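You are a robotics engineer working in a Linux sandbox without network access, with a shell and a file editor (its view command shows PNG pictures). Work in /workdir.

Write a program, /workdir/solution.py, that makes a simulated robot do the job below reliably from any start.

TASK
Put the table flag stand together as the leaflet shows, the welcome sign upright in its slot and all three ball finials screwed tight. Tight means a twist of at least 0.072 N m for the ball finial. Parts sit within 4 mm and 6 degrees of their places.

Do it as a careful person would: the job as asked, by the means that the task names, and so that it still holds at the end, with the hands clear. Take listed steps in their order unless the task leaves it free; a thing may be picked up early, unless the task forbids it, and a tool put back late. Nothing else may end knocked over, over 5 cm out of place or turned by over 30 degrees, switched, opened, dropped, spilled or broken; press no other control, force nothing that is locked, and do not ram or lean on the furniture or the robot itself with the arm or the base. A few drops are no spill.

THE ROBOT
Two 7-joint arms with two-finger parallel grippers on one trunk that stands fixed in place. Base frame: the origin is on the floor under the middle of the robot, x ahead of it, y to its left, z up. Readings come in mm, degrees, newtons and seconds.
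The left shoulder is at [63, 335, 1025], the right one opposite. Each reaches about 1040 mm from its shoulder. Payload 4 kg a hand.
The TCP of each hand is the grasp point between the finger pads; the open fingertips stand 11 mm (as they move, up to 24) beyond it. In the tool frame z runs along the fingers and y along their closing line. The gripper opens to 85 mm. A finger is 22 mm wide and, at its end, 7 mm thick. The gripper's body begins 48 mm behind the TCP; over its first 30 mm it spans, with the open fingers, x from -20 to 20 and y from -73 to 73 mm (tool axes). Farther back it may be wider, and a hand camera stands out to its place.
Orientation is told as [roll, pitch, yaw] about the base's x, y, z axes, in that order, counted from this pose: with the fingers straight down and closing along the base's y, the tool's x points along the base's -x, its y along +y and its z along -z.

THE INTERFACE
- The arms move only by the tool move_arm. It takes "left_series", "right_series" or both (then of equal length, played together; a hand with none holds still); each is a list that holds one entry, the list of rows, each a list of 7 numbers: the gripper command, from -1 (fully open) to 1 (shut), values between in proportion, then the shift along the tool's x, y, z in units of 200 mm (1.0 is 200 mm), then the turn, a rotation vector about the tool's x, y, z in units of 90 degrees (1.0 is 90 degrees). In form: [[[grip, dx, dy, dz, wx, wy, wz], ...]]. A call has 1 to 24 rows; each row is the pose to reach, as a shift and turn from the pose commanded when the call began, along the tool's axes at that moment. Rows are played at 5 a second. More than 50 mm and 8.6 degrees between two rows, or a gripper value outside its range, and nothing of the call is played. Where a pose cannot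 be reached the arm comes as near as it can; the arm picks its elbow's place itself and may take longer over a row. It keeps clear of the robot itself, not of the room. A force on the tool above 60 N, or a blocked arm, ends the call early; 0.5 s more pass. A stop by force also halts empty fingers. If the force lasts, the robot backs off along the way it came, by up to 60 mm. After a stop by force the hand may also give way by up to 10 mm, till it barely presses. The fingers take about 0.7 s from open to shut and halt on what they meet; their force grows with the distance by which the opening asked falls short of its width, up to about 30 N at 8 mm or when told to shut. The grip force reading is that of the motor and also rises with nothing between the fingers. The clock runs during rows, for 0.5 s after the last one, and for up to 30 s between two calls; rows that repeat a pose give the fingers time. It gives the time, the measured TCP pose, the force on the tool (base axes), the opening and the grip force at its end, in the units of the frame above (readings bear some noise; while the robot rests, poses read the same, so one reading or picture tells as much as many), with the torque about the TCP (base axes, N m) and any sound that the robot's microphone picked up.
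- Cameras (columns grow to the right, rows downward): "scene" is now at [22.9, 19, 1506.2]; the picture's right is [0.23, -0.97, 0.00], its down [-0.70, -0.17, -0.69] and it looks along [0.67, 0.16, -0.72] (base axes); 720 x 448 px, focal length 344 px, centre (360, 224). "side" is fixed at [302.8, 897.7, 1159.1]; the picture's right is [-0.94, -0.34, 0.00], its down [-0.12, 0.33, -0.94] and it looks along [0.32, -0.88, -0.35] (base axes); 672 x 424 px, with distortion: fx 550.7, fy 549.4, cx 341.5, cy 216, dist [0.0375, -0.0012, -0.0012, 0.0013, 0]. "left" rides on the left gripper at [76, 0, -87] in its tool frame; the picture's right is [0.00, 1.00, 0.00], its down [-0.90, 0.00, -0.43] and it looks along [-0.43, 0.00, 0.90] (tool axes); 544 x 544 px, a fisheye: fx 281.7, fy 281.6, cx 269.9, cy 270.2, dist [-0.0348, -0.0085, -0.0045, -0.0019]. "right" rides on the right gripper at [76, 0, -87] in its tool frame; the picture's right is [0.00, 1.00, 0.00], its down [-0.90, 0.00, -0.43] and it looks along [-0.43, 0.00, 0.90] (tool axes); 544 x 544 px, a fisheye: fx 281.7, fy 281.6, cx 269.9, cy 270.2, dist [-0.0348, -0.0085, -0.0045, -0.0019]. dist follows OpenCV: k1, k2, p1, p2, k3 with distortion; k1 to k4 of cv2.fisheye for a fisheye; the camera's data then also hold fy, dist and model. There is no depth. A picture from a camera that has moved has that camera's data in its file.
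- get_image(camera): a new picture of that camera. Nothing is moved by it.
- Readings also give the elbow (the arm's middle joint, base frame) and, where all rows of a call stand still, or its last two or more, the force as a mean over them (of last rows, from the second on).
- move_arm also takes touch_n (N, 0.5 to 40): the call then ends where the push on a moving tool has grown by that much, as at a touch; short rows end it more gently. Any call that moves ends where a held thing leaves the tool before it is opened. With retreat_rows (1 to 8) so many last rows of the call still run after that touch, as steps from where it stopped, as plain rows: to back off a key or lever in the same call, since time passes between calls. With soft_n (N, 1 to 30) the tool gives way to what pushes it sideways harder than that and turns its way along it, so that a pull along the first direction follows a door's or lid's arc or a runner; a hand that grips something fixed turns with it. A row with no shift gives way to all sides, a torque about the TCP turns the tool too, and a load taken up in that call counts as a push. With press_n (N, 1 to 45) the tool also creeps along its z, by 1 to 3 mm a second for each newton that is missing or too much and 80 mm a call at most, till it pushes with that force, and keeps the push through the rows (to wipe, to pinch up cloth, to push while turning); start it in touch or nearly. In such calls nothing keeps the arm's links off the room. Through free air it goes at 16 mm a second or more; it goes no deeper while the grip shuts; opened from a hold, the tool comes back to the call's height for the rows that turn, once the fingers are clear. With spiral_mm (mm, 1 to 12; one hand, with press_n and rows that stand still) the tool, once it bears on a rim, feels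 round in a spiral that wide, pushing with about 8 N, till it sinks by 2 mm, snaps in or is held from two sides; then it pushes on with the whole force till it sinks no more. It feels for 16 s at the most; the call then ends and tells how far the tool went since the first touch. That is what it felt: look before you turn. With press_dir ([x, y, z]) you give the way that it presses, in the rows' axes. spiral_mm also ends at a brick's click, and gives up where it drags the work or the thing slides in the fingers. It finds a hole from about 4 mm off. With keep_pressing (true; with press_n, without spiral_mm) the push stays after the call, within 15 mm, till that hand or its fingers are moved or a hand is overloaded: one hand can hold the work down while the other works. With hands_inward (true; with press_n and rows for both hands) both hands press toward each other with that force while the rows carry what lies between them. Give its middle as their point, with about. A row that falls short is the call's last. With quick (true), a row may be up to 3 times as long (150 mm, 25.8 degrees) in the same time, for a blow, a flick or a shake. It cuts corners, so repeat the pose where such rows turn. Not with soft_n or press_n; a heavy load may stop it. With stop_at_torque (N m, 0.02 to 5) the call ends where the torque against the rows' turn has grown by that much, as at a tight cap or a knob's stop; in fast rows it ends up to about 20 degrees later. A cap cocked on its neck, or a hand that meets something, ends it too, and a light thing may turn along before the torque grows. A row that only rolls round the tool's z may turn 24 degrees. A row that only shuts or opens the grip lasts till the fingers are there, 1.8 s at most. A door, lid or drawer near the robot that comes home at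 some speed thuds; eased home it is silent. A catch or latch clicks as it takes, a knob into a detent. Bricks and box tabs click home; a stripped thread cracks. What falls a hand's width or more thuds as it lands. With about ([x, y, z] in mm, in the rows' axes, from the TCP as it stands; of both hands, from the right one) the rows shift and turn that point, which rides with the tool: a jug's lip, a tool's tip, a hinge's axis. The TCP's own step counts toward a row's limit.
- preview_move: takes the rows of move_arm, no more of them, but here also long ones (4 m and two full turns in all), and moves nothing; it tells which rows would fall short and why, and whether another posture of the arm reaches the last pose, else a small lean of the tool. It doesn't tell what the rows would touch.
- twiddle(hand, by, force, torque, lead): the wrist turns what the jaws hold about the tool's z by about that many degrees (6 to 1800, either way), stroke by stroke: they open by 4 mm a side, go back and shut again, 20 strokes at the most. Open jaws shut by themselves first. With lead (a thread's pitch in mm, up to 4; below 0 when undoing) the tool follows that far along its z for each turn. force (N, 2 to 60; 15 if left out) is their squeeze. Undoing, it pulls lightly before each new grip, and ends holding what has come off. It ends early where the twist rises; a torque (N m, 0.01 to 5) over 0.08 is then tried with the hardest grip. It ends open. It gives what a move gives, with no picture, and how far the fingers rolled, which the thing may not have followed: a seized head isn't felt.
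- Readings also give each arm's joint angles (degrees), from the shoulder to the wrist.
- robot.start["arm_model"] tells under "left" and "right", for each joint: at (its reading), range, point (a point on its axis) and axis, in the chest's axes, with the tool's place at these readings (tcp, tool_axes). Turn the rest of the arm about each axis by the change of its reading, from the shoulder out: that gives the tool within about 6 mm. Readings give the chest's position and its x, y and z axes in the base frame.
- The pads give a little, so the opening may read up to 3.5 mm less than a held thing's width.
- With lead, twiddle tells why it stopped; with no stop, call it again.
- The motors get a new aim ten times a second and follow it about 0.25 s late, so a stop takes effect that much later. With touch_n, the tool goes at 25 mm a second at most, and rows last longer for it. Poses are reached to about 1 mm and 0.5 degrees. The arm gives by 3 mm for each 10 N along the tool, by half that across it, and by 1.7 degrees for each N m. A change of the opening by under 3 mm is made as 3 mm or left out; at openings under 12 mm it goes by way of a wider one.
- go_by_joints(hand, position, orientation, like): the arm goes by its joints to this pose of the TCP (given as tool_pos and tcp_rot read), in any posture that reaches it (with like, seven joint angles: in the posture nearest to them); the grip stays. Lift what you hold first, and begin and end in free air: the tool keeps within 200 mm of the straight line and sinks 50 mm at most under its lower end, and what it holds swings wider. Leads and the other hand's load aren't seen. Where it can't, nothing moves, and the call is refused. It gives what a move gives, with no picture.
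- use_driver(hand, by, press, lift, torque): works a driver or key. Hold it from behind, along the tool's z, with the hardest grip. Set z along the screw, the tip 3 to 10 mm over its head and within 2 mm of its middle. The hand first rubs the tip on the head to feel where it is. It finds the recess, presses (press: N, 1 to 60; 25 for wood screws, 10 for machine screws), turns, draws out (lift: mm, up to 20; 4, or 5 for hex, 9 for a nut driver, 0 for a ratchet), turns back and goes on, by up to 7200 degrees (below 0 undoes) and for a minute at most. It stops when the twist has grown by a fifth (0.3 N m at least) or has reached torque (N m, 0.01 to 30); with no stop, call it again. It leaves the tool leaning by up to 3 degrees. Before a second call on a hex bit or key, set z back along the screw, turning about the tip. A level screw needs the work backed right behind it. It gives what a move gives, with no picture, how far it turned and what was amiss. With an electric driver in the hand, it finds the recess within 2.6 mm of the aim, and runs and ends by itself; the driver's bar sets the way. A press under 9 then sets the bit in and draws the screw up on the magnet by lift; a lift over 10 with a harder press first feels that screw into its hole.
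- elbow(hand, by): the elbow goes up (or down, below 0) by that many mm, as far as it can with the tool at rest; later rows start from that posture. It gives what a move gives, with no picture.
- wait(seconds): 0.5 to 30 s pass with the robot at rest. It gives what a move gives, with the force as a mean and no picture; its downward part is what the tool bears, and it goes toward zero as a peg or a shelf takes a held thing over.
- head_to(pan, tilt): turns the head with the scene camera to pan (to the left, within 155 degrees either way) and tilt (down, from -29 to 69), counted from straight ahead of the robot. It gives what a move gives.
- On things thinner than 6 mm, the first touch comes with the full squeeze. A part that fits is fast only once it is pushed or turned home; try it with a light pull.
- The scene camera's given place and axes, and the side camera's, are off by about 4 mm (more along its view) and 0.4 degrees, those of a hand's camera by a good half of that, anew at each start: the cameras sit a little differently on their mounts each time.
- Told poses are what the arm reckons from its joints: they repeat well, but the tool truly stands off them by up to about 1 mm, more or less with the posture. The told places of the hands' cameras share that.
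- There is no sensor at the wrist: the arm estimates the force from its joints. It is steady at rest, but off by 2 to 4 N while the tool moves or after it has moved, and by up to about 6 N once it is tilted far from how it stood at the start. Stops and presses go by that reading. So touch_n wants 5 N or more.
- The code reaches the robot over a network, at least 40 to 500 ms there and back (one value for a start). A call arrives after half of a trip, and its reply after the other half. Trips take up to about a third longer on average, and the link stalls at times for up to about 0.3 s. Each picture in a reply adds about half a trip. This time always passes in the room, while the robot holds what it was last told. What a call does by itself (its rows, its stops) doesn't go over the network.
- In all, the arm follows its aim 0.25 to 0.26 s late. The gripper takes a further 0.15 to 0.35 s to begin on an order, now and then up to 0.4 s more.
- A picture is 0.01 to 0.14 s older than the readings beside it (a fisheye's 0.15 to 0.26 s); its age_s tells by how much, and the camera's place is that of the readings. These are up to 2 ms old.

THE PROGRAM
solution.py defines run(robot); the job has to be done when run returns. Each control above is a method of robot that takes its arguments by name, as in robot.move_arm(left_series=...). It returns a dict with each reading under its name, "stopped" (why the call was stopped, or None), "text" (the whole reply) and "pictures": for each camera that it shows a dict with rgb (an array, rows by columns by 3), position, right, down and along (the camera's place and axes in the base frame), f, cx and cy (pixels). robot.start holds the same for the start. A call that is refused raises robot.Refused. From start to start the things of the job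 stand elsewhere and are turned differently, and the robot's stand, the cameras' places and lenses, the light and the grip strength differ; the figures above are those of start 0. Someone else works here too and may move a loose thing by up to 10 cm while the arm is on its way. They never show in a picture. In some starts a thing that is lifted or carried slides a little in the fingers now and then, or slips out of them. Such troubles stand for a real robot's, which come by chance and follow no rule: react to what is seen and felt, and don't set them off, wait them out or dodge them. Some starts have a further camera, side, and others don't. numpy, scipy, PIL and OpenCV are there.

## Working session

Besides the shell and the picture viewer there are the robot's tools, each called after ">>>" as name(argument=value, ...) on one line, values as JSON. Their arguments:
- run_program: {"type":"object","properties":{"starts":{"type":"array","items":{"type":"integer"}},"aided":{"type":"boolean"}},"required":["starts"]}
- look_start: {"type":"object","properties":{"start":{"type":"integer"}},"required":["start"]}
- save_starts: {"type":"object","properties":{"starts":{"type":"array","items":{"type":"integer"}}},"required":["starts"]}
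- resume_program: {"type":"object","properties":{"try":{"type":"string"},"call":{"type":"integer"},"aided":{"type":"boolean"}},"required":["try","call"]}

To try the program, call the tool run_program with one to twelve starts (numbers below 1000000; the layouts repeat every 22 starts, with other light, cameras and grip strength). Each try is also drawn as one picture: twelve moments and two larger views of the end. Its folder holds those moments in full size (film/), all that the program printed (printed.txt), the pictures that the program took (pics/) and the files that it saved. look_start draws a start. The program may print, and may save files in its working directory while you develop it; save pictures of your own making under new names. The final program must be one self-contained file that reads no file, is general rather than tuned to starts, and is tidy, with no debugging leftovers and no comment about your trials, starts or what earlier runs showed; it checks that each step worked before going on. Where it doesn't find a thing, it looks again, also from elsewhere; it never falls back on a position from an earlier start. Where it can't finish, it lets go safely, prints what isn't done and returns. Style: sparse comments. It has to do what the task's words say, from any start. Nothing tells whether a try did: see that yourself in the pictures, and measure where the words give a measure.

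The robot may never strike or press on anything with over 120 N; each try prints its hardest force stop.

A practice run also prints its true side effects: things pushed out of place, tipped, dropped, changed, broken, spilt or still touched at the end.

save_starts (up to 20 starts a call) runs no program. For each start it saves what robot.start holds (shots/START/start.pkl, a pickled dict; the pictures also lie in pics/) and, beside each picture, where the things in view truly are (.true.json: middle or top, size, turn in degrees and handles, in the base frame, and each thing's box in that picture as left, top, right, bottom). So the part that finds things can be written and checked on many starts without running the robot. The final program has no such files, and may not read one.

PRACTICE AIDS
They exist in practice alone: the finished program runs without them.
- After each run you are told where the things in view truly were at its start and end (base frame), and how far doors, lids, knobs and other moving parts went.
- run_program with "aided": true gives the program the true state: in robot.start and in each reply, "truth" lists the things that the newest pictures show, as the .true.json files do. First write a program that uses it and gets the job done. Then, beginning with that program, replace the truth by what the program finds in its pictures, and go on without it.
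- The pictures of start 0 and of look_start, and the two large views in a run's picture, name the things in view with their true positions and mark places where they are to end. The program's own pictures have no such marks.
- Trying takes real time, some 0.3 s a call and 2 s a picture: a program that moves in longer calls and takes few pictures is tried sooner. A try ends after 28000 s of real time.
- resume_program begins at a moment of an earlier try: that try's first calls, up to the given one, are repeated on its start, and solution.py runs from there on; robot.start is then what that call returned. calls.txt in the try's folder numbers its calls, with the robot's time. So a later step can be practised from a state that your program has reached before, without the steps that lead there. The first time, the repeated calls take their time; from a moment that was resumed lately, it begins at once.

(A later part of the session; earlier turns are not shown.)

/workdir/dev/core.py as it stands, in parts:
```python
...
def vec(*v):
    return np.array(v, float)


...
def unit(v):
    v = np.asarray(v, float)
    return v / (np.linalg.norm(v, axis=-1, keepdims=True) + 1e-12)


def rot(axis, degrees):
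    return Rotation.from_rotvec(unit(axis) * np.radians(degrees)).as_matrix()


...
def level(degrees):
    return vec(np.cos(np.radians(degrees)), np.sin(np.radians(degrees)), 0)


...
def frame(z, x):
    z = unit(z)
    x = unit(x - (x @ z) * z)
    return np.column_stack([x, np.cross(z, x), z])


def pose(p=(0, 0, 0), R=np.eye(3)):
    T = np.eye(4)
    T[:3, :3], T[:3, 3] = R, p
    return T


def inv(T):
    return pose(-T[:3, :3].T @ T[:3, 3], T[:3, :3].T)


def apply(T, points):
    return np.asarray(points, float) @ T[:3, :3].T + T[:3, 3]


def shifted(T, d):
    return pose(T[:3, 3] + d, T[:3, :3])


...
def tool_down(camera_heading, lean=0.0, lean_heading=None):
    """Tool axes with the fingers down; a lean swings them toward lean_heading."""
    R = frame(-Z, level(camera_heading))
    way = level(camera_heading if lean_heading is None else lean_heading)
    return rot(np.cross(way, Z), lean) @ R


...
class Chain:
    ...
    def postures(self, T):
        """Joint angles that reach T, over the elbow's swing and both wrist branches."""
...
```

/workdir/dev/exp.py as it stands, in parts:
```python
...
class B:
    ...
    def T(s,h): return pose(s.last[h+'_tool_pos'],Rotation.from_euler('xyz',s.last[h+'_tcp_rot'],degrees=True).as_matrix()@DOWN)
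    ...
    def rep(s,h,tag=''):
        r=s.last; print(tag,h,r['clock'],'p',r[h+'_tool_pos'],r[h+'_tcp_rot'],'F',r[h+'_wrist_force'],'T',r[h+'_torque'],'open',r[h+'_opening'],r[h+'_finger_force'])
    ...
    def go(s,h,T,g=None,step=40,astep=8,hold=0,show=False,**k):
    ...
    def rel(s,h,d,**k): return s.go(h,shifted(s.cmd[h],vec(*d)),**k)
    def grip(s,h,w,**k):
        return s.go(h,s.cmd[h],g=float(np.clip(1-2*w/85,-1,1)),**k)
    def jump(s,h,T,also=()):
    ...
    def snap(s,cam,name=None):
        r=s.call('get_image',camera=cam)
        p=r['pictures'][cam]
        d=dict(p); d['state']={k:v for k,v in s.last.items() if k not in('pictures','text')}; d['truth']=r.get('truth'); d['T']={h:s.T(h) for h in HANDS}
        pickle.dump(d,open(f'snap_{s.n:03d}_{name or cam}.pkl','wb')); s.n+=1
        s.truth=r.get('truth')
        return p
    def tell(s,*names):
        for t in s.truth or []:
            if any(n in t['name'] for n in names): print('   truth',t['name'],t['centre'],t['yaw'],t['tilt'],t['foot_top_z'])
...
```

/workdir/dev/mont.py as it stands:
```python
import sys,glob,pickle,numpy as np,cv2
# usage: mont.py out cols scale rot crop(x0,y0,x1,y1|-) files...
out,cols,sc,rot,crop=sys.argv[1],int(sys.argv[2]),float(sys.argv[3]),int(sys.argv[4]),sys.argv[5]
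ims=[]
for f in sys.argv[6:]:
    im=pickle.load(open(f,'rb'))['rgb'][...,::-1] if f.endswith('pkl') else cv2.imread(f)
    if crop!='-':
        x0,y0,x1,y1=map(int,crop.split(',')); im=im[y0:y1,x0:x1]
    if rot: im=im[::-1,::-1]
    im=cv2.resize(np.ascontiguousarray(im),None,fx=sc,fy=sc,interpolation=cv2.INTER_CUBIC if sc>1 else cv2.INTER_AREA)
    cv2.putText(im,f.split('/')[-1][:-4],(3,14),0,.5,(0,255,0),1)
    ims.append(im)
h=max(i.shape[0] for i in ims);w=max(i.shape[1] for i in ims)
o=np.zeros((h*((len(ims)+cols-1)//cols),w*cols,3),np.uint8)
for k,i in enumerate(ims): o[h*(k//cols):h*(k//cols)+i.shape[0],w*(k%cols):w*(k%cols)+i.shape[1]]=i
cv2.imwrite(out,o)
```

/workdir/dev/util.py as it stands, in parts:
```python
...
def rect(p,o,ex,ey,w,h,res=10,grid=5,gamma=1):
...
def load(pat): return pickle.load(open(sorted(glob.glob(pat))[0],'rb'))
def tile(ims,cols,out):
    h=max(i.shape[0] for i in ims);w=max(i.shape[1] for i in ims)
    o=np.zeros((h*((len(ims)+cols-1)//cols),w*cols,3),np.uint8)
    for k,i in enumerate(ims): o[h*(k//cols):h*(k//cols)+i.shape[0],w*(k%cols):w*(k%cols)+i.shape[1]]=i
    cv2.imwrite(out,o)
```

>>> run_program(starts=[7], aided=true)

```text
start 7: the program ran to its end; ended at 70 s after 39 calls; force stops 0; side effects: flags mast0 is still touched; picture: runs/005_start7/film.png
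truly, at the start (base frame, mm): flag stand base middle [712.0, 164.0, 755.0], turned -95.0 degrees; short mast middle [672.0, 410.0, 816.0], turned 0.0 degrees; pink flag middle [803.0, 28.0, 767.0], turned -73.0 degrees; tall mast middle [812.0, 411.0, 833.0], turned 0.0 degrees; red flag middle [642.0, -217.0, 767.0], turned -60.0 degrees; short mast middle [742.0, 411.0, 816.0], turned 0.0 degrees; white flag middle [561.0, 7.0, 767.0], turned -6.0 degrees; welcome sign middle [592.0, 196.0, 766.0], turned -87.0 degrees; ball finial middle [625.0, 312.0, 749.0], turned 105.0 degrees; ball finial middle [536.0, 170.0, 749.0], turned -175.0 degrees; ball finial middle [551.0, 306.0, 749.0], turned -10.0 degrees; sign holder middle [592.0, 196.0, 748.0], turned -87.0 degrees; mast holder middle [742.0, 411.0, 754.0], turned -90.0 degrees; flag holder middle [735.0, -127.0, 761.0], turned -92.0 degrees
truly, at the end (base frame, mm): flag stand base middle [709.0, 165.0, 755.0], turned -95.0 degrees; short mast middle [735.0, 254.0, 818.0], turned 2.0 degrees; pink flag middle [803.0, 28.0, 767.0], turned -73.0 degrees; tall mast middle [812.0, 411.0, 833.0], turned 0.0 degrees; red flag middle [642.0, -217.0, 767.0], turned -60.0 degrees; short mast middle [742.0, 411.0, 816.0], turned 0.0 degrees; white flag middle [561.0, 7.0, 767.0], turned -6.0 degrees; welcome sign middle [685.0, 167.0, 766.0], turned -96.0 degrees; ball finial middle [625.0, 312.0, 749.0], turned 105.0 degrees; ball finial middle [536.0, 170.0, 749.0], turned -175.0 degrees; ball finial middle [551.0, 306.0, 749.0], turned -10.0 degrees; mast holder middle [742.0, 411.0, 754.0], turned -90.0 degrees; sign holder middle [591.0, 196.0, 748.0], turned -87.0 degrees; leaflet middle [961.0, 229.0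, 873.0], turned -91.0 degrees; flag holder middle [735.0, -127.0, 761.0], turned -92.0 degrees
ow's line, as far along as the tool got"}
touch left 49.2 p [734.2, 252.9, 878.0] [0.1, 0.0, 179.9] F [1.0, 0.2, 1.9] T [-0.07, 0.09, 0.07] open 6.8 36.8
  ! move_arm {'stopped': 'stopped in row 4 (left hand): it sank and bears again, or is held from two sides; the commanded pose is now the measured one', 'the left tool went since the first touch': [-2.3, 3.0, -21.0], 'stopped in row 4 (left hand)': 'it sank and bears again, or is held from two sides; the commanded pose is now the measured one'}
spiral left 57.5 p [732.0, 255.8, 856.9] [1.9, 0.5, 180.0] F [0.1, 0.5, 1.4] T [-0.34, -0.12, 0.02] open 6.8 37.2
   truth flag stand base [709.0, 165.0, 755.0] -95.0 0 [740.0, 770.0]
   truth short mast [732.0, 255.0, 818.0] 1.0 2 [749.0, 887.0]
   truth tall mast [812.0, 411.0, 833.0] 0.0 0 [747.0, 919.0]
   truth short mast [742.0, 411.0, 816.0] 0.0 0 [747.0, 884.0]
   truth mast holder [742.0, 411.0, 754.0] -90.0 0 [740.0, 768.0]
press left 60.1 p [734.7, 255.5, 856.8] [1.8, 1.1, 180.0] F [-3.1, 1.8, 19.9] T [-0.14, 0.03, -0.04] open 6.8 37.0
press left 62.5 p [736.9, 254.6, 848.5] [1.7, 1.6, -180.0] F [-5.1, 1.3, 34.4] T [0.23, 0.26, -0.02] open 6.8 36.9
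   truth flag stand base [709.0, 165.0, 755.0] -95.0 0 [740.0, 770.0]
   truth short mast [736.0, 254.0, 818.0] 2.0 4 [749.0, 887.0]
   truth tall mast [812.0, 411.0, 833.0] 0.0 0 [747.0, 919.0]
   truth short mast [742.0, 411.0, 816.0] 0.0 0 [747.0, 884.0]
   truth mast holder [742.0, 411.0, 754.0] -90.0 0 [740.0, 768.0]
pull left 63.9 p [736.9, 254.8, 848.5] [1.8, 1.6, 180.0] F [-4.4, 0.7, 32.1] T [0.18, 0.21, -0.03] open 6.8 36.9
pull left 65.1 p [737.0, 254.7, 848.5] [1.7, 1.6, -180.0] F [-3.3, 1.1, 28.4] T [0.19, 0.15, -0.07] open 6.8 36.8
pull left 66.3 p [736.9, 254.7, 848.5] [1.7, 1.6, -180.0] F [-1.9, 1.1, 24.6] T [0.17, 0.06, -0.06] open 6.8 36.9
pull left 67.6 p [736.9, 254.8, 848.5] [1.7, 1.6, -180.0] F [-0.9, 0.9, 21.1] T [0.16, -0.06, -0.06] open 6.8 36.9
pull left 68.8 p [736.7, 254.8, 848.5] [1.7, 1.6, -180.0] F [0.3, 0.7, 17.0] T [0.14, -0.13, -0.06] open 6.8 36.4
pull left 70.0 p [736.1, 255.0, 848.4] [1.7, 1.5, -180.0] F [1.3, 0.7, 13.6] T [0.1, -0.16, -0.06] open 6.8 36.6
   truth flag stand base [709.0, 165.0, 755.0] -95.0 0 [740.0, 770.0]
   truth short mast [735.0, 254.0, 818.0] 2.0 3 [749.0, 887.0]
   truth tall mast [812.0, 411.0, 833.0] 0.0 0 [747.0, 919.0]
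   truth short mast [742.0, 411.0, 816.0] 0.0 0 [747.0, 884.0]
   truth mast holder [742.0, 411.0, 754.0] -90.0 0 [740.0, 768.0]
```

```bash
cd /workdir; R=$(ls -d runs/* | tail -1); cat $R/printed.txt | cut -c1-400; python3 dev/mont.py /tmp/a.png 5 1.2 0 120,120,424,424 $R/snap*
```

```text
grip left 11.4 p [591.9, 195.7, 791.8] [0.2, 0.0, 92.9] F [-0.5, 2.1, 0.3] T [-0.32, -0.1, 0.06] open 4.0 33.7
   truth welcome sign [592.0, 197.0, 827.0] -87.0 0 [809.0, 845.0]
   truth sign holder [591.0, 196.0, 748.0] -87.0 0 [740.0, 756.0]
   truth welcome sign [688.0, 167.0, 782.0] -95.0 0 [764.0, 801.0]
   truth sign holder [591.0, 196.0, 748.0] -87.0 0 [740.0, 756.0]
  ! move_arm {'stopped': "stopped in row 1 (left hand): the force on the tool changed by as much as was asked; the commanded pose now lies on the row's line, as far along as the tool got", 'stopped in row 1 (left hand)': "the force on the tool changed by as much as was asked; the commanded pose now lies on the row's line, as far along as the tool got"}
touch left 16.6 p [688.2, 166.4, 799.5] [-0.1, 0.1, 85.2] F [0.5, 0.8, -0.5] T [-0.09, 0.04, 0.11] open 4.0 33.7
  ! move_arm {'the left tool went since the first touch': [-3.4, 0.7, -0.1]}
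spiral left 34.2 p [685.1, 167.0, 791.6] [-0.2, 0.2, 83.4] F [-5.0, -0.5, 7.6] T [0.05, 0.22, 0.55] open 4.4 34.0
   truth flag stand base [709.0, 165.0, 755.0] -95.0 0 [740.0, 770.0]
   truth welcome sign [685.0, 167.0, 766.0] -96.0 0 [748.0, 784.0]
   truth sign holder [591.0, 196.0, 748.0] -87.0 0 [740.0, 756.0]
   truth flag stand base [709.0, 165.0, 755.0] -95.0 0 [740.0, 770.0]
   truth welcome sign [685.0, 167.0, 766.0] -96.0 0 [748.0, 784.0]
   truth sign holder [591.0, 196.0, 748.0] -87.0 0 [740.0, 756.0]
grip left 43.9 p [671.6, 410.4, 854.9] [0.1, 0.1, 179.9] F [0.5, 1.2, -0.7] T [-0.24, -0.06, -0.09] open 6.8 36.9
   truth short mast [735.0, 253.0, 843.0] 0.0 0 [774.0, 912.0]
   truth tall mast [812.0, 411.0, 833.0] 0.0 0 [747.0, 919.0]
   truth short mast [742.0, 411.0, 816.0] 0.0 0 [747.0, 884.0]
   truth mast holder [742.0, 411.0, 754.0] -90.0 0 [740.0, 768.0]
  ! move_arm {'stopped': "stopped in row 1 (left hand): the force on the tool changed by as much as was asked; the commanded pose now lies on the row's line, as far along as the tool got", 'stopped in row 1 (left hand)': "the force on the tool changed by as much as was asked; the commanded pose now lies on the row's line, as far along as the tool got"}
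touch left 49.2 p [734.2, 252.9, 878.0] [0.1, 0.0, 179.9] F [1.0, 0.2, 1.9] T [-0.07, 0.09, 0.07] open 6.8 36.8
  ! move_arm {'stopped': 'stopped in row 4 (left hand): it sank and bears again, or is held from two sides; the commanded pose is now the measured one', 'the left tool went since the first touch': [-2.3, 3.0, -21.0], 'stopped in row 4 (left hand)': 'it sank and bears again, or is held from two sides; the commanded pose is now the measured one'}
spiral left 57.5 p [732.0, 255.8, 856.9] [1.9, 0.5, 180.0] F [0.1, 0.5, 1.4] T [-0.34, -0.12, 0.02] open 6.8 37.2
   truth flag stand base [709.0, 165.0, 755.0] -95.0 0 [740.0, 770.0]
   truth short mast [732.0, 255.0, 818.0] 1.0 2 [749.0, 887.0]
   truth tall mast [812.0, 411.0, 833.0] 0.0 0 [747.0, 919.0]
   truth short mast [742.0, 411.0, 816.0] 0.0 0 [747.0, 884.0]
   truth mast holder [742.0, 411.0, 754.0] -90.0 0 [740.0, 768.0]
press left 60.1 p [734.7, 255.5, 856.8] [1.8, 1.1, 180.0] F [-3.1, 1.8, 19.9] T [-0.14, 0.03, -0.04] open 6.8 37.0
press left 62.5 p [736.9, 254.6, 848.5] [1.7, 1.6, -180.0] F [-5.1, 1.3, 34.4] T [0.23, 0.26, -0.02] open 6.8 36.9
   truth flag stand base [709.0, 165.0, 755.0] -95.0 0 [740.0, 770.0]
   truth short mast [736.0, 254.0, 818.0] 2.0 4 [749.0, 887.0]
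   truth tall mast [812.0, 411.0, 833.0] 0.0 0 [747.0, 919.0]
   truth short mast [742.0, 411.0, 816.0] 0.0 0 [747.0, 884.0]
   truth mast holder [742.0, 411.0, 754.0] -90.0 0 [740.0, 768.0]
pull left 63.9 p [736.9, 254.8, 848.5] [1.8, 1.6, 180.0] F [-4.4, 0.7, 32.1] T [0.18, 0.21, -0.03] open 6.8 36.9
pull left 65.1 p [737.0, 254.7, 848.5] [1.7, 1.6, -180.0] F [-3.3, 1.1, 28.4] T [0.19, 0.15, -0.07] open 6.8 36.8
pull left 66.3 p [736.9, 254.7, 848.5] [1.7, 1.6, -180.0] F [-1.9, 1.1, 24.6] T [0.17, 0.06, -0.06] open 6.8 36.9
pull left 67.6 p [736.9, 254.8, 848.5] [1.7, 1.6, -180.0] F [-0.9, 0.9, 21.1] T [0.16, -0.06, -0.06] open 6.8 36.9
pull left 68.8 p [736.7, 254.8, 848.5] [1.7, 1.6, -180.0] F [0.3, 0.7, 17.0] T [0.14, -0.13, -0.06] open 6.8 36.4
pull left 70.0 p [736.1, 255.0, 848.4] [1.7, 1.5, -180.0] F [1.3, 0.7, 13.6] T [0.1, -0.16, -0.06] open 6.8 36.6
   truth flag stand base [709.0, 165.0, 755.0] -95.0 0 [740.0, 770.0]
   truth short mast [735.0, 254.0, 818.0] 2.0 3 [749.0, 887.0]
   truth tall mast [812.0, 411.0, 833.0] 0.0 0 [747.0, 919.0]
   truth short mast [742.0, 411.0, 816.0] 0.0 0 [747.0, 884.0]
   truth mast holder [742.0, 411.0, 754.0] -90.0 0 [740.0, 768.0]
```

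View /tmp/a.png

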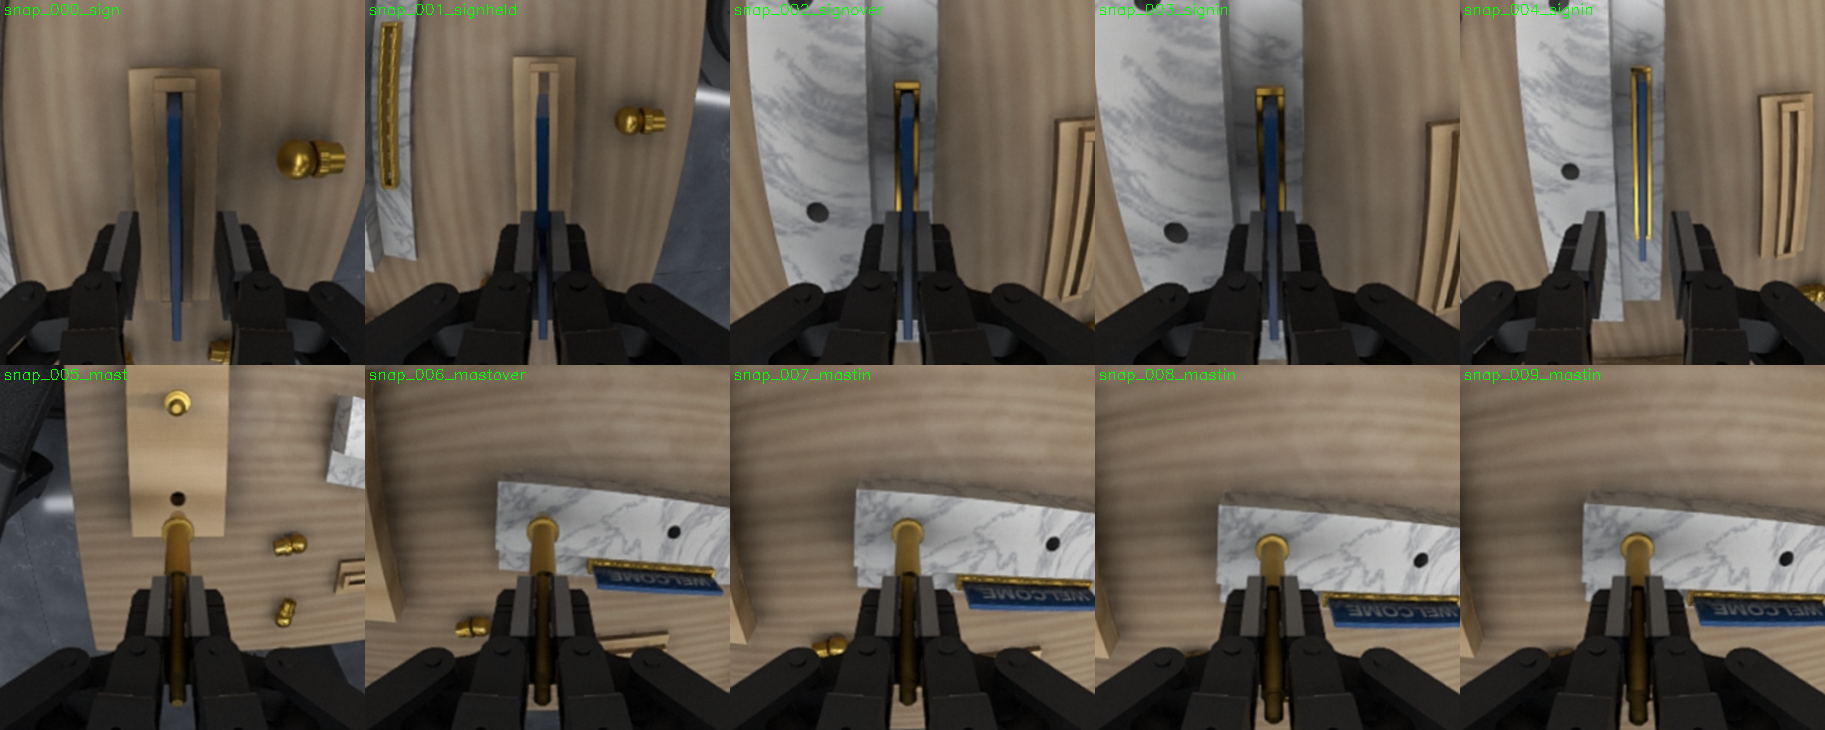

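```bash
cd /workdir; tail -14 runs/005_start7/calls.txt; cat dev/core.py dev/exp.py > solution.py; cat >> solution.py <<'E'
def run(robot):
    b=B(robot); L,R='left','right'
    b.g[L]=1
    b.grip(L,30); b.snap(L,'rel'); b.tell('mast','base')
    b.rel(L,(0,0,80)); b.cmd[L]=b.T(L); b.snap(L,'rel'); b.tell('mast','base')
    BT=pose((709,165,740),rot(Z,-95))
    m=apply(BT,(-90,14.5,0))
    # white flag (561,7) yaw -6
    d=level(-6); s=vec(561,7,0)-35.5*d
    g=s+22*d
    b.go(L,pose((600,150,980),tool_down(-60)))
    b.jump(L,pose((g[0],g[1],900),tool_down(174)))
    b.go(L,pose((g[0],g[1],830),tool_down(174))); b.snap(L,'flag')
    b.go(L,pose((g[0],g[1],795),tool_down(174))); b.snap(L,'flag')
    b.grip(L,0); b.rep(L,'grip'); b.snap(L,'flag')
    b.rel(L,(0,0,160)); b.snap(L,'flag'); b.tell('white')
    g=m+22*level(-95)
    b.jump(L,pose((g[0]-30,g[1],980),tool_down(85)))
    b.go(L,pose((g[0],g[1],948),tool_down(85))); b.snap(L,'over'); b.tell('white','mast')
    b.go(L,pose((g[0],g[1],870),tool_down(85)),touch_n=5); b.rep(L,'touch'); b.snap(L,'touch'); b.tell('white','mast')
E
```

```text
26 47.9 s get_image
27 49.2 s move_arm
28 57.5 s move_arm
29 57.6 s get_image
30 60.1 s move_arm
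31 62.5 s move_arm
32 62.6 s get_image
33 63.9 s move_arm
34 65.1 s move_arm
35 66.3 s move_arm
36 67.6 s move_arm
37 68.8 s move_arm
38 70.0 s move_arm
39 70.1 s get_image
```

>>> resume_program(try="005_start7", call=29, aided=true)

```text
start 7: the program ran to its end; ended at 93 s after 19 calls; force stops 0; side effects: flags white is still touched; picture: runs/006_start7/film.png
truly, at the start (base frame, mm): flag stand base middle [712.0, 164.0, 755.0], turned -95.0 degrees; short mast middle [672.0, 410.0, 816.0], turned 0.0 degrees; pink flag middle [803.0, 28.0, 767.0], turned -73.0 degrees; tall mast middle [812.0, 411.0, 833.0], turned 0.0 degrees; red flag middle [642.0, -217.0, 767.0], turned -60.0 degrees; short mast middle [742.0, 411.0, 816.0], turned 0.0 degrees; white flag middle [561.0, 7.0, 767.0], turned -6.0 degrees; welcome sign middle [592.0, 196.0, 766.0], turned -87.0 degrees; ball finial middle [625.0, 312.0, 749.0], turned 105.0 degrees; ball finial middle [536.0, 170.0, 749.0], turned -175.0 degrees; ball finial middle [551.0, 306.0, 749.0], turned -10.0 degrees; sign holder middle [592.0, 196.0, 748.0], turned -87.0 degrees; mast holder middle [742.0, 411.0, 754.0], turned -90.0 degrees; flag holder middle [735.0, -127.0, 761.0], turned -92.0 degrees
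truly, at the end (base frame, mm): flag stand base middle [709.0, 165.0, 755.0], turned -95.0 degrees; short mast middle [732.0, 253.0, 818.0], turned 1.0 degrees; pink flag middle [803.0, 28.0, 767.0], turned -73.0 degrees; tall mast middle [812.0, 411.0, 833.0], turned 0.0 degrees; red flag middle [642.0, -217.0, 767.0], turned -60.0 degrees; short mast middle [742.0, 411.0, 816.0], turned 0.0 degrees; white flag middle [729.0, 218.0, 852.0], turned -95.0 degrees; welcome sign middle [685.0, 167.0, 766.0], turned -96.0 degrees; ball finial middle [625.0, 312.0, 749.0], turned 105.0 degrees; ball finial middle [536.0, 170.0, 749.0], turned -175.0 degrees; ball finial middle [551.0, 306.0, 749.0], turned -10.0 degrees; sign holder middle [591.0, 196.0, 748.0], turned -87.0 degrees; mast holder middle [742.0, 411.0, 754.0], turned -90.0 degrees; leaflet middle [961.0, 229.0, 873.0], turned -91.0 degrees; flag holder middle [735.0, -127.0, 761.0], turned -92.0 degrees
   truth flag stand base [709.0, 165.0, 755.0] -95.0 0 [740.0, 770.0]
   truth short mast [732.0, 253.0, 818.0] 1.0 0 [749.0, 886.0]
   truth tall mast [812.0, 411.0, 833.0] 0.0 0 [747.0, 919.0]
   truth short mast [742.0, 411.0, 816.0] 0.0 0 [747.0, 884.0]
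   truth mast holder [742.0, 411.0, 754.0] -90.0 0 [740.0, 768.0]
   truth flag stand base [709.0, 165.0, 755.0] -95.0 0 [740.0, 770.0]
   truth short mast [732.0, 253.0, 818.0] 1.0 0 [749.0, 886.0]
   truth tall mast [812.0, 411.0, 833.0] 0.0 0 [747.0, 919.0]
   truth short mast [742.0, 411.0, 816.0] 0.0 0 [747.0, 884.0]
   truth mast holder [742.0, 411.0, 754.0] -90.0 0 [740.0, 768.0]
grip left 72.7 p [547.6, 8.5, 794.9] [0.1, 0.1, -6.1] F [0.4, 1.6, -0.2] T [-0.33, -0.03, -0.06] open 1.1 30.9
   truth white flag [562.0, 7.0, 928.0] -6.0 0 [901.0, 956.0]
   truth short mast [732.0, 253.0, 818.0] 1.0 0 [749.0, 886.0]
   truth tall mast [812.0, 411.0, 833.0] 0.0 0 [747.0, 919.0]
   truth short mast [742.0, 411.0, 816.0] 0.0 0 [747.0, 884.0]
   truth white flag [728.0, 218.0, 920.0] -95.0 0 [892.0, 948.0]
   truth mast holder [742.0, 411.0, 754.0] -90.0 0 [740.0, 768.0]
  ! move_arm {'stopped': "stopped in row 2 (left hand): the force on the tool changed by as much as was asked; the commanded pose now lies on the row's line, as far along as the tool got", 'stopped in row 2 (left hand)': "the force on the tool changed by as much as was asked; the commanded pose now lies on the row's line, as far along as the tool got"}
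touch left 92.9 p [729.7, 231.4, 878.8] [0.0, -0.1, -95.0] F [0.5, 0.4, 0.5] T [-0.11, 0.06, -0.04] open 1.1 30.9
   truth short mast [732.0, 253.0, 818.0] 1.0 0 [749.0, 886.0]
   truth tall mast [812.0, 411.0, 833.0] 0.0 0 [747.0, 919.0]
   truth short mast [742.0, 411.0, 816.0] 0.0 0 [747.0, 884.0]
   truth white flag [729.0, 218.0, 852.0] -95.0 0 [824.0, 879.0]
   truth mast holder [742.0, 411.0, 754.0] -90.0 0 [740.0, 768.0]
```

```bash
cd /workdir; R=$(ls -d runs/* | tail -1); echo $R; tail -3 $R/calls.txt; python3 dev/mont.py /tmp/a.png 4 1.5 0 120,120,424,424 $R/snap*
```

```text
runs/006_start7
46 88.9 s get_image
47 92.9 s move_arm
48 93.0 s get_image
```

View /tmp/a.png

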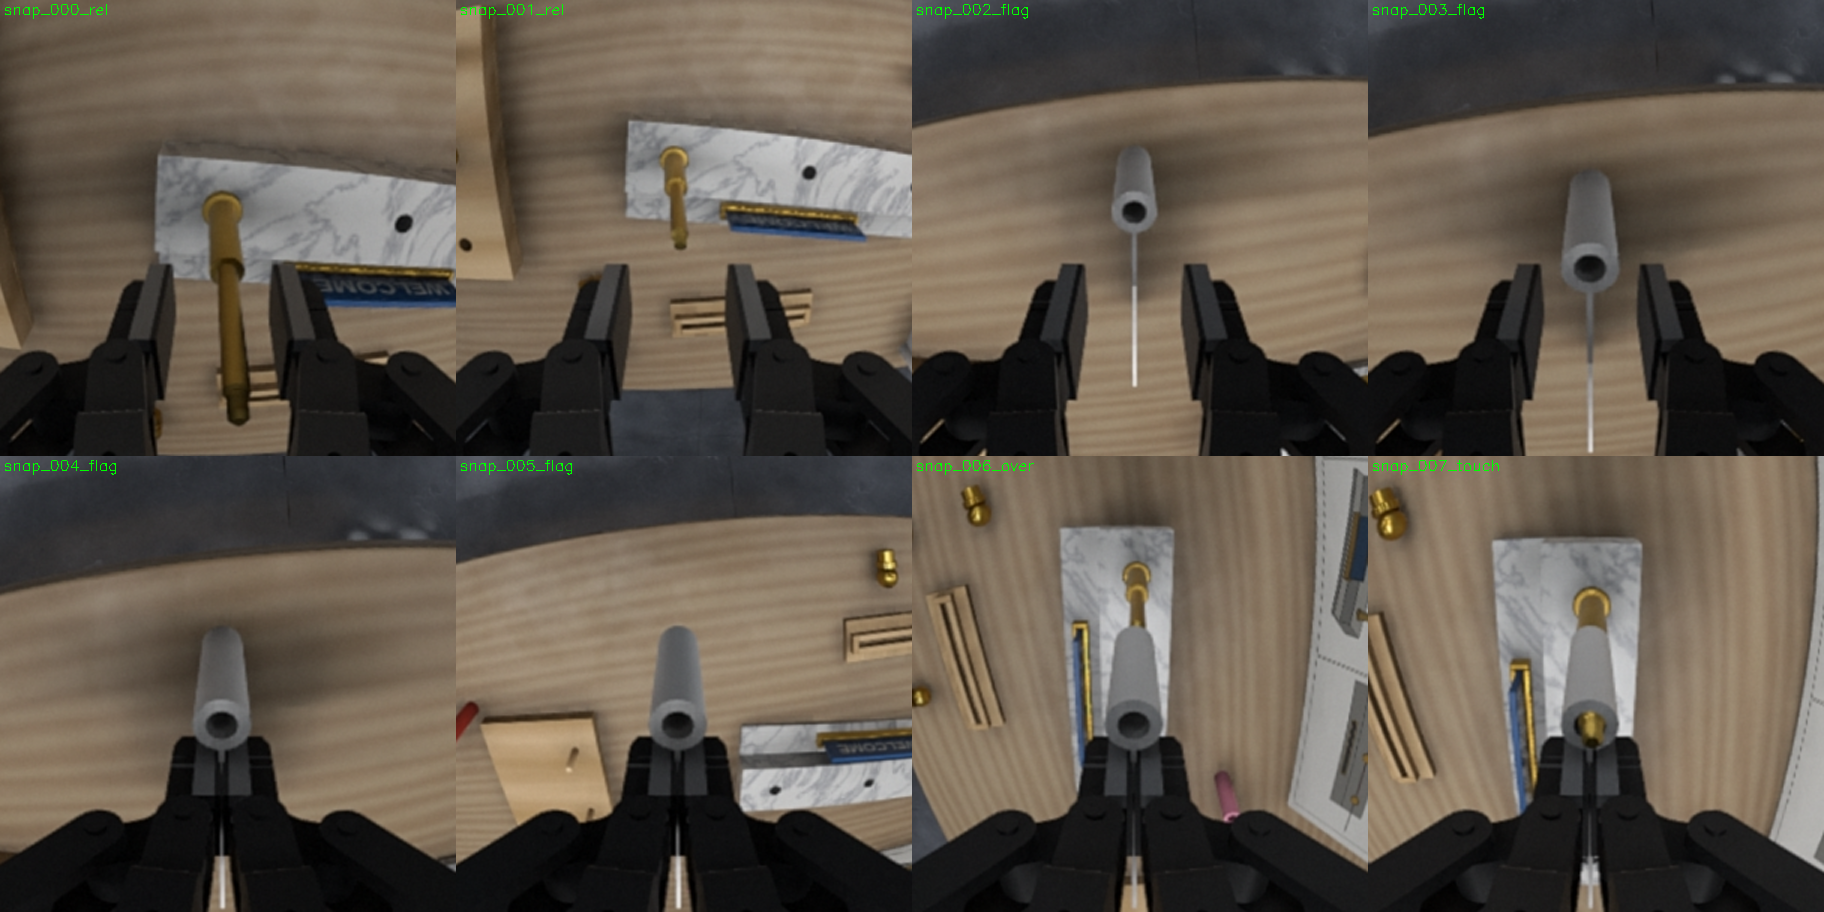

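```bash
cd /workdir; cat > /tmp/t.py <<'E'
exec(open('dev/core.py').read()); exec(open('dev/util.py').read())
R='runs/003_start0/'
def side(p,c,ax,w,h,res):
    n=unit(np.cross(ax,vec(*c)-p['position']))
    return rect(p,c,ax,n,w,h,res,gamma=.7)
a=side(load(R+'snap_010*'),(544,155,749),level(-127),44,30,20)
b=side(load('runs/004_start0/snap_004*'),(636,435,749),level(-5),44,30,20)
c=rect(load(R+'snap_008*'),(637,-78,755),level(66),level(156),110,70,8)
d=side(load('runs/005_start7/snap_000*'),(536,170,749),level(-175),44,30,20)
tile([a,b,c,d],2,'/tmp/a.png')
E
python3 /tmp/t.py
```

```text
(no output)
```

View /tmp/a.png

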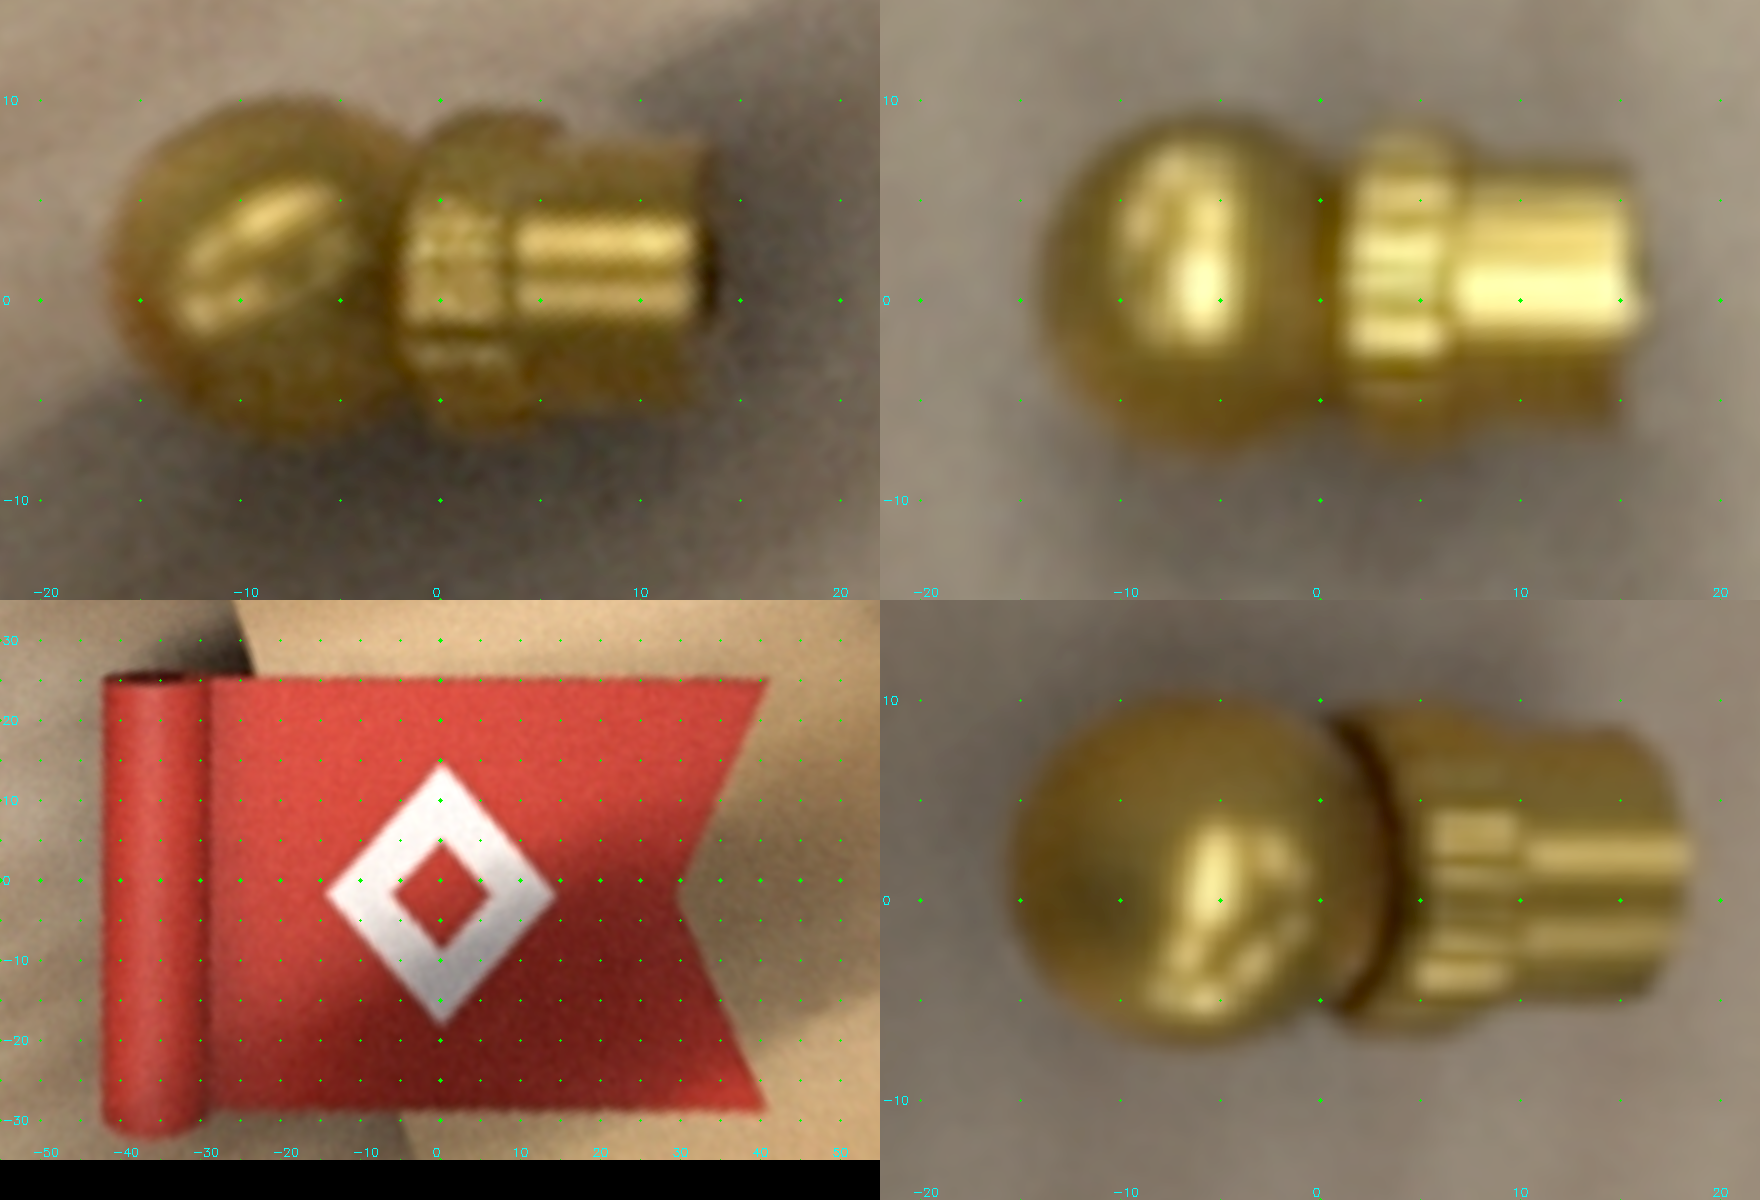

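```bash
cd /workdir; cat dev/core.py dev/exp.py > solution.py; cat >> solution.py <<'E'
def run(robot):
    b=B(robot); L,R='left','right'
    b.g[L]=1
    b.grip(L,20); b.rel(L,(0,0,80)); b.cmd[L]=b.T(L); b.snap(L,'rel'); b.tell('white')
    BT=pose((709,165,740),rot(Z,-95))
    m=vec(732,253.3,0)
    d=level(-10); c=vec(551,306,749)
    F=pose(c+15*d,frame(-d,Z))   # origin at mouth, z to ball
    T=pose(c-1*d-9.5*d+vec(0,0,18),tool_down(-10,45))
    G=inv(T)@F
    b.go(L,pose((640,280,980),tool_down(0)))
    b.jump(L,shifted(T,vec(60,0,150)))
    b.go(L,shifted(T,vec(0,0,50)),g=0.1); b.snap(L,'fin')
    b.go(L,T); b.snap(L,'fin'); b.rep(L)
    b.grip(L,0); b.rep(L,'grip'); b.snap(L,'fin')
    b.go(L,shifted(T,vec(60,0,200))); b.snap(L,'fin'); b.tell('finial')
    for hd in range(0,360,30):
        P=pose((m[0],m[1],895),rot(Z,hd))@inv(G)
        print(hd,P[:3,2],len(b.ch[L].postures(P)))
    P=pose((m[0],m[1],890),rot(Z,40))@inv(G)
    b.jump(L,shifted(P,vec(0,0,110)))
    b.go(L,P); b.snap(L,'over'); b.tell('finial','mast','white'); b.rep(L)
E
```

```text
(no output)
```

>>> resume_program(try="006_start7", call=48, aided=true)

```text
start 7: the program ran to its end; ended at 115 s after 15 calls; force stops 0; side effects: flags finial2 is still touched; picture: runs/007_start7/film.png
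truly, at the start (base frame, mm): flag stand base middle [712.0, 164.0, 755.0], turned -95.0 degrees; short mast middle [672.0, 410.0, 816.0], turned 0.0 degrees; pink flag middle [803.0, 28.0, 767.0], turned -73.0 degrees; tall mast middle [812.0, 411.0, 833.0], turned 0.0 degrees; red flag middle [642.0, -217.0, 767.0], turned -60.0 degrees; short mast middle [742.0, 411.0, 816.0], turned 0.0 degrees; white flag middle [561.0, 7.0, 767.0], turned -6.0 degrees; welcome sign middle [592.0, 196.0, 766.0], turned -87.0 degrees; ball finial middle [625.0, 312.0, 749.0], turned 105.0 degrees; ball finial middle [536.0, 170.0, 749.0], turned -175.0 degrees; ball finial middle [551.0, 306.0, 749.0], turned -10.0 degrees; sign holder middle [592.0, 196.0, 748.0], turned -87.0 degrees; mast holder middle [742.0, 411.0, 754.0], turned -90.0 degrees; flag holder middle [735.0, -127.0, 761.0], turned -92.0 degrees
truly, at the end (base frame, mm): flag stand base middle [709.0, 165.0, 755.0], turned -95.0 degrees; short mast middle [732.0, 253.0, 818.0], turned 1.0 degrees; pink flag middle [803.0, 28.0, 767.0], turned -73.0 degrees; tall mast middle [812.0, 411.0, 833.0], turned 0.0 degrees; red flag middle [642.0, -217.0, 767.0], turned -60.0 degrees; short mast middle [742.0, 411.0, 816.0], turned 0.0 degrees; white flag middle [729.0, 218.0, 851.0], turned -95.0 degrees; welcome sign middle [685.0, 167.0, 766.0], turned -96.0 degrees; ball finial middle [625.0, 312.0, 749.0], turned 105.0 degrees; ball finial middle [536.0, 170.0, 749.0], turned -175.0 degrees; ball finial middle [691.0, 271.0, 914.0], turned 30.0 degrees; mast holder middle [742.0, 411.0, 754.0], turned -90.0 degrees; sign holder middle [591.0, 196.0, 748.0], turned -87.0 degrees; leaflet middle [961.0,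 229.0, 873.0], turned -91.0 degrees; flag holder middle [735.0, -127.0, 761.0], turned -92.0 degrees
   truth white flag [729.0, 218.0, 851.0] -95.0 1 [823.0, 879.0]
 left 107.0 p [540.9, 307.8, 766.6] [0.0, 44.9, 170.2] F [0.7, -0.3, -0.1] T [-0.11, 0.04, 0.12] open 38.0 0.1
grip left 108.6 p [540.8, 307.9, 766.8] [0.0, 44.9, 169.7] F [0.5, 0.1, 0.3] T [-0.15, -0.03, 0.09] open 17.7 37.9
   truth ball finial [625.0, 312.0, 749.0] 105.0 88 [739.0, 758.0]
   truth ball finial [536.0, 170.0, 749.0] -175.0 88 [739.0, 758.0]
   truth ball finial [611.0, 306.0, 949.0] 8.0 88 [940.0, 959.0]
0 [-0.71 -0.   -0.71] 0
30 [-0.61 -0.35 -0.71] 0
60 [-0.35 -0.61 -0.71] 0
90 [-0.   -0.71 -0.71] 32
120 [ 0.35 -0.61 -0.71] 37
150 [ 0.61 -0.35 -0.71] 42
180 [ 0.71 -0.   -0.71] 42
210 [ 0.61  0.35 -0.71] 38
240 [ 0.35  0.61 -0.71] 36
270 [ 0.    0.71 -0.71] 0
300 [-0.35  0.61 -0.71] 0
330 [-0.61  0.35 -0.71] 0
NO IK [ 745.79  264.87 1025.5 ]
  ! move_arm {'left hand out of reach, approached as far as the arm can': 'row 10 (row 10: joint 4, 6 at its end (1 is at the shoulder); short by 13.0 mm and 8.0 degrees)'}
   truth short mast [732.0, 253.0, 818.0] 1.0 0 [749.0, 886.0]
   truth tall mast [812.0, 411.0, 833.0] 0.0 0 [747.0, 919.0]
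   truth short mast [742.0, 411.0, 816.0] 0.0 0 [747.0, 884.0]
   truth white flag [729.0, 218.0, 851.0] -95.0 1 [823.0, 879.0]
   truth ball finial [625.0, 312.0, 749.0] 105.0 88 [739.0, 758.0]
   truth ball finial [536.0, 170.0, 749.0] -175.0 88 [739.0, 758.0]
   truth ball finial [691.0, 270.0, 914.0] 30.0 26 [895.0, 932.0]
   truth mast holder [742.0, 411.0, 754.0] -90.0 0 [740.0, 768.0]
 left 114.4 p [700.4, 277.6, 930.9] [9.3, -17.8, -157.4] F [1.4, 1.0, 0.6] T [-0.25, 0.02, 0.1] open 17.7 37.5
```

```bash
cd /workdir; R=$(ls -d runs/* | tail -1); echo $R; tail -3 $R/calls.txt; python3 dev/mont.py /tmp/a.png 3 2 0 120,170,424,474 $R/snap*
```

```text
runs/007_start7
61 110.9 s get_image
62 114.4 s move_arm
63 114.5 s get_image
```

View /tmp/a.png

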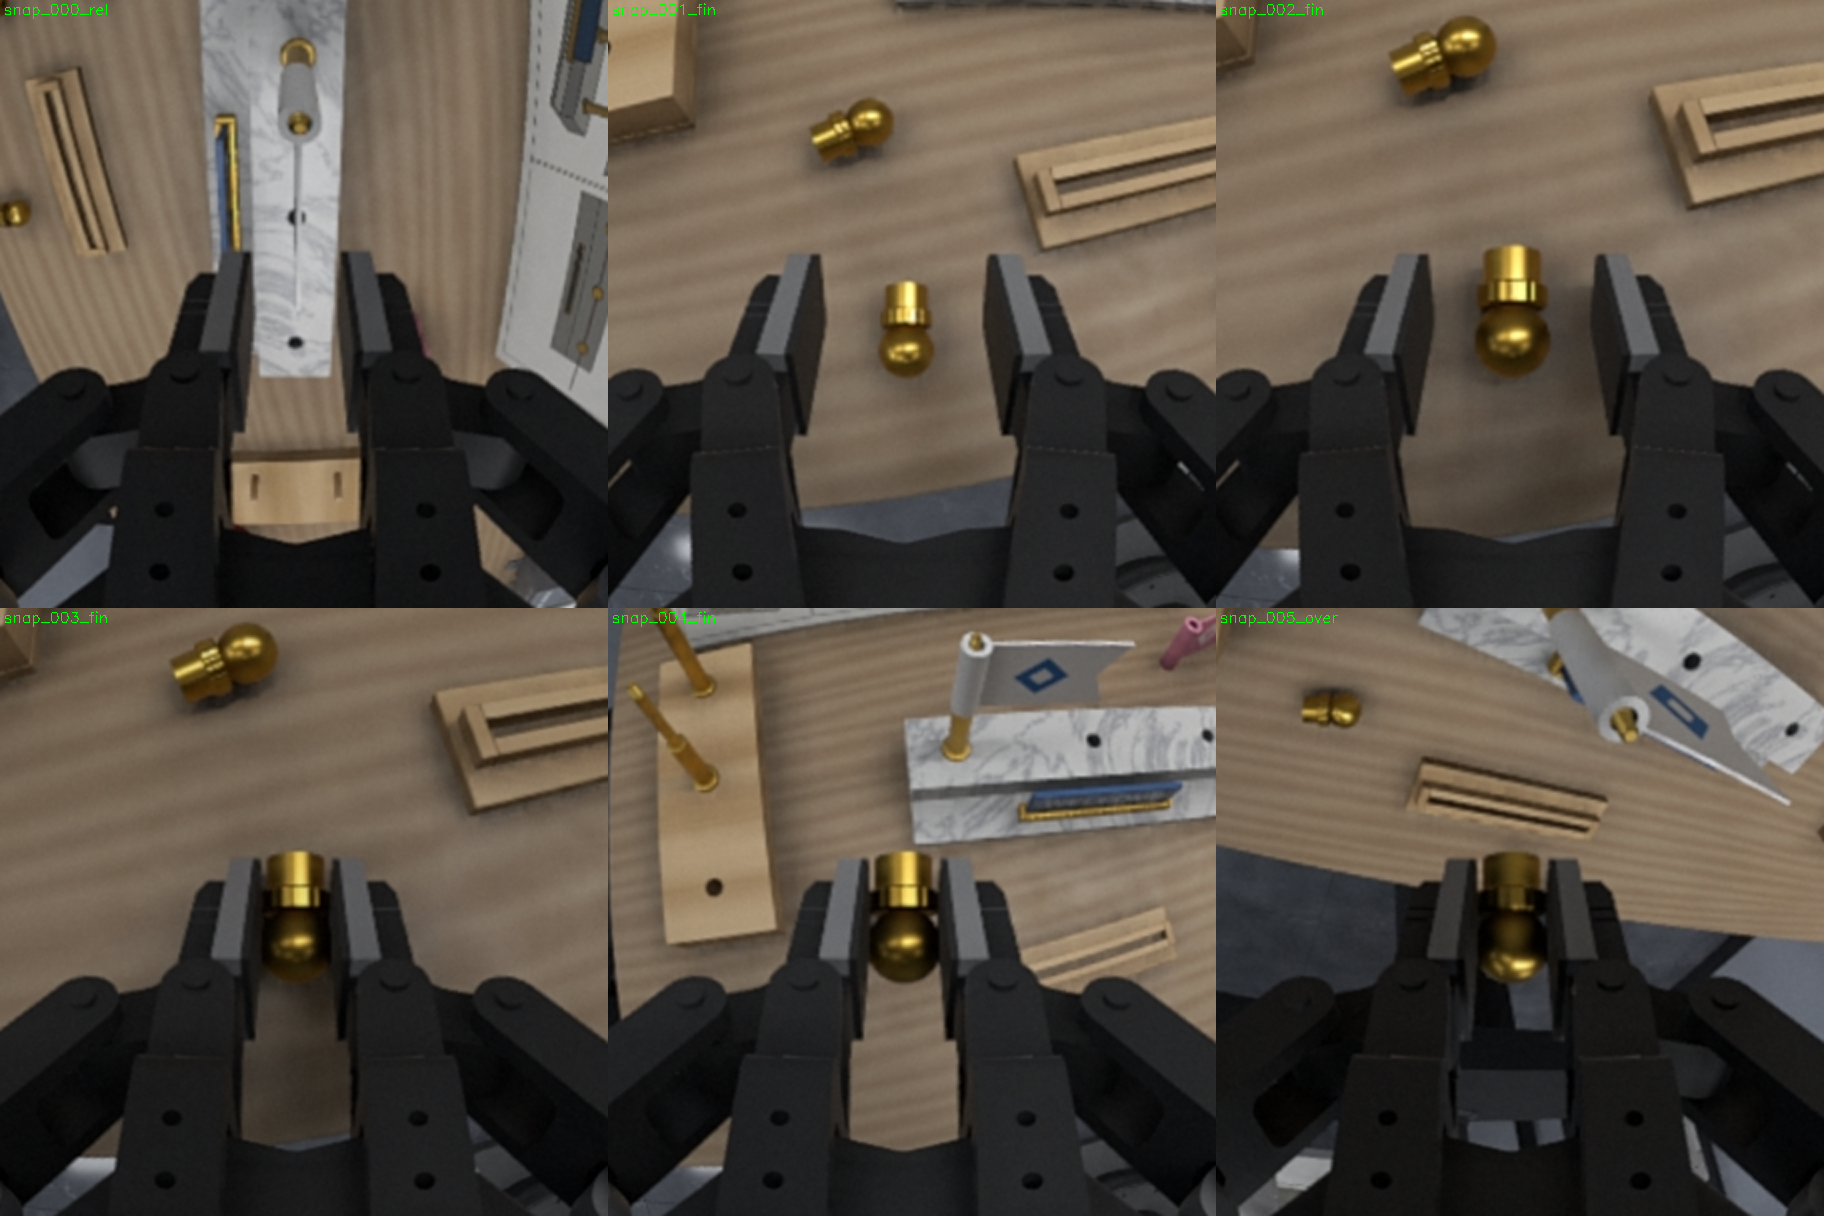

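```bash
cd /workdir; cat dev/core.py dev/exp.py > solution.py; cat >> solution.py <<'E'
def run(robot):
    b=B(robot); L,R='left','right'
    b.g[L]=1
    m=vec(732,253.3,0)
    d=level(-10); c=vec(551,306,749)
    F=pose(c+15*d,frame(-d,Z))   # origin at mouth, z to ball
    T=pose(c-1*d-9.5*d+vec(0,0,18),tool_down(-10,45))
    G=inv(T)@F
    P=pose((m[0],m[1],891),rot(Z,175))@inv(G)
    b.jump(L,shifted(P,vec(0,0,110)))
    b.go(L,P); b.snap(L,'over'); b.tell('finial','mast','white'); b.rep(L)
    b.go(L,shifted(P,vec(0,0,-14)),touch_n=5); b.rep(L,'touch'); b.snap(L,'touch'); b.tell('finial','mast','white')
E
```

```text
(no output)
```

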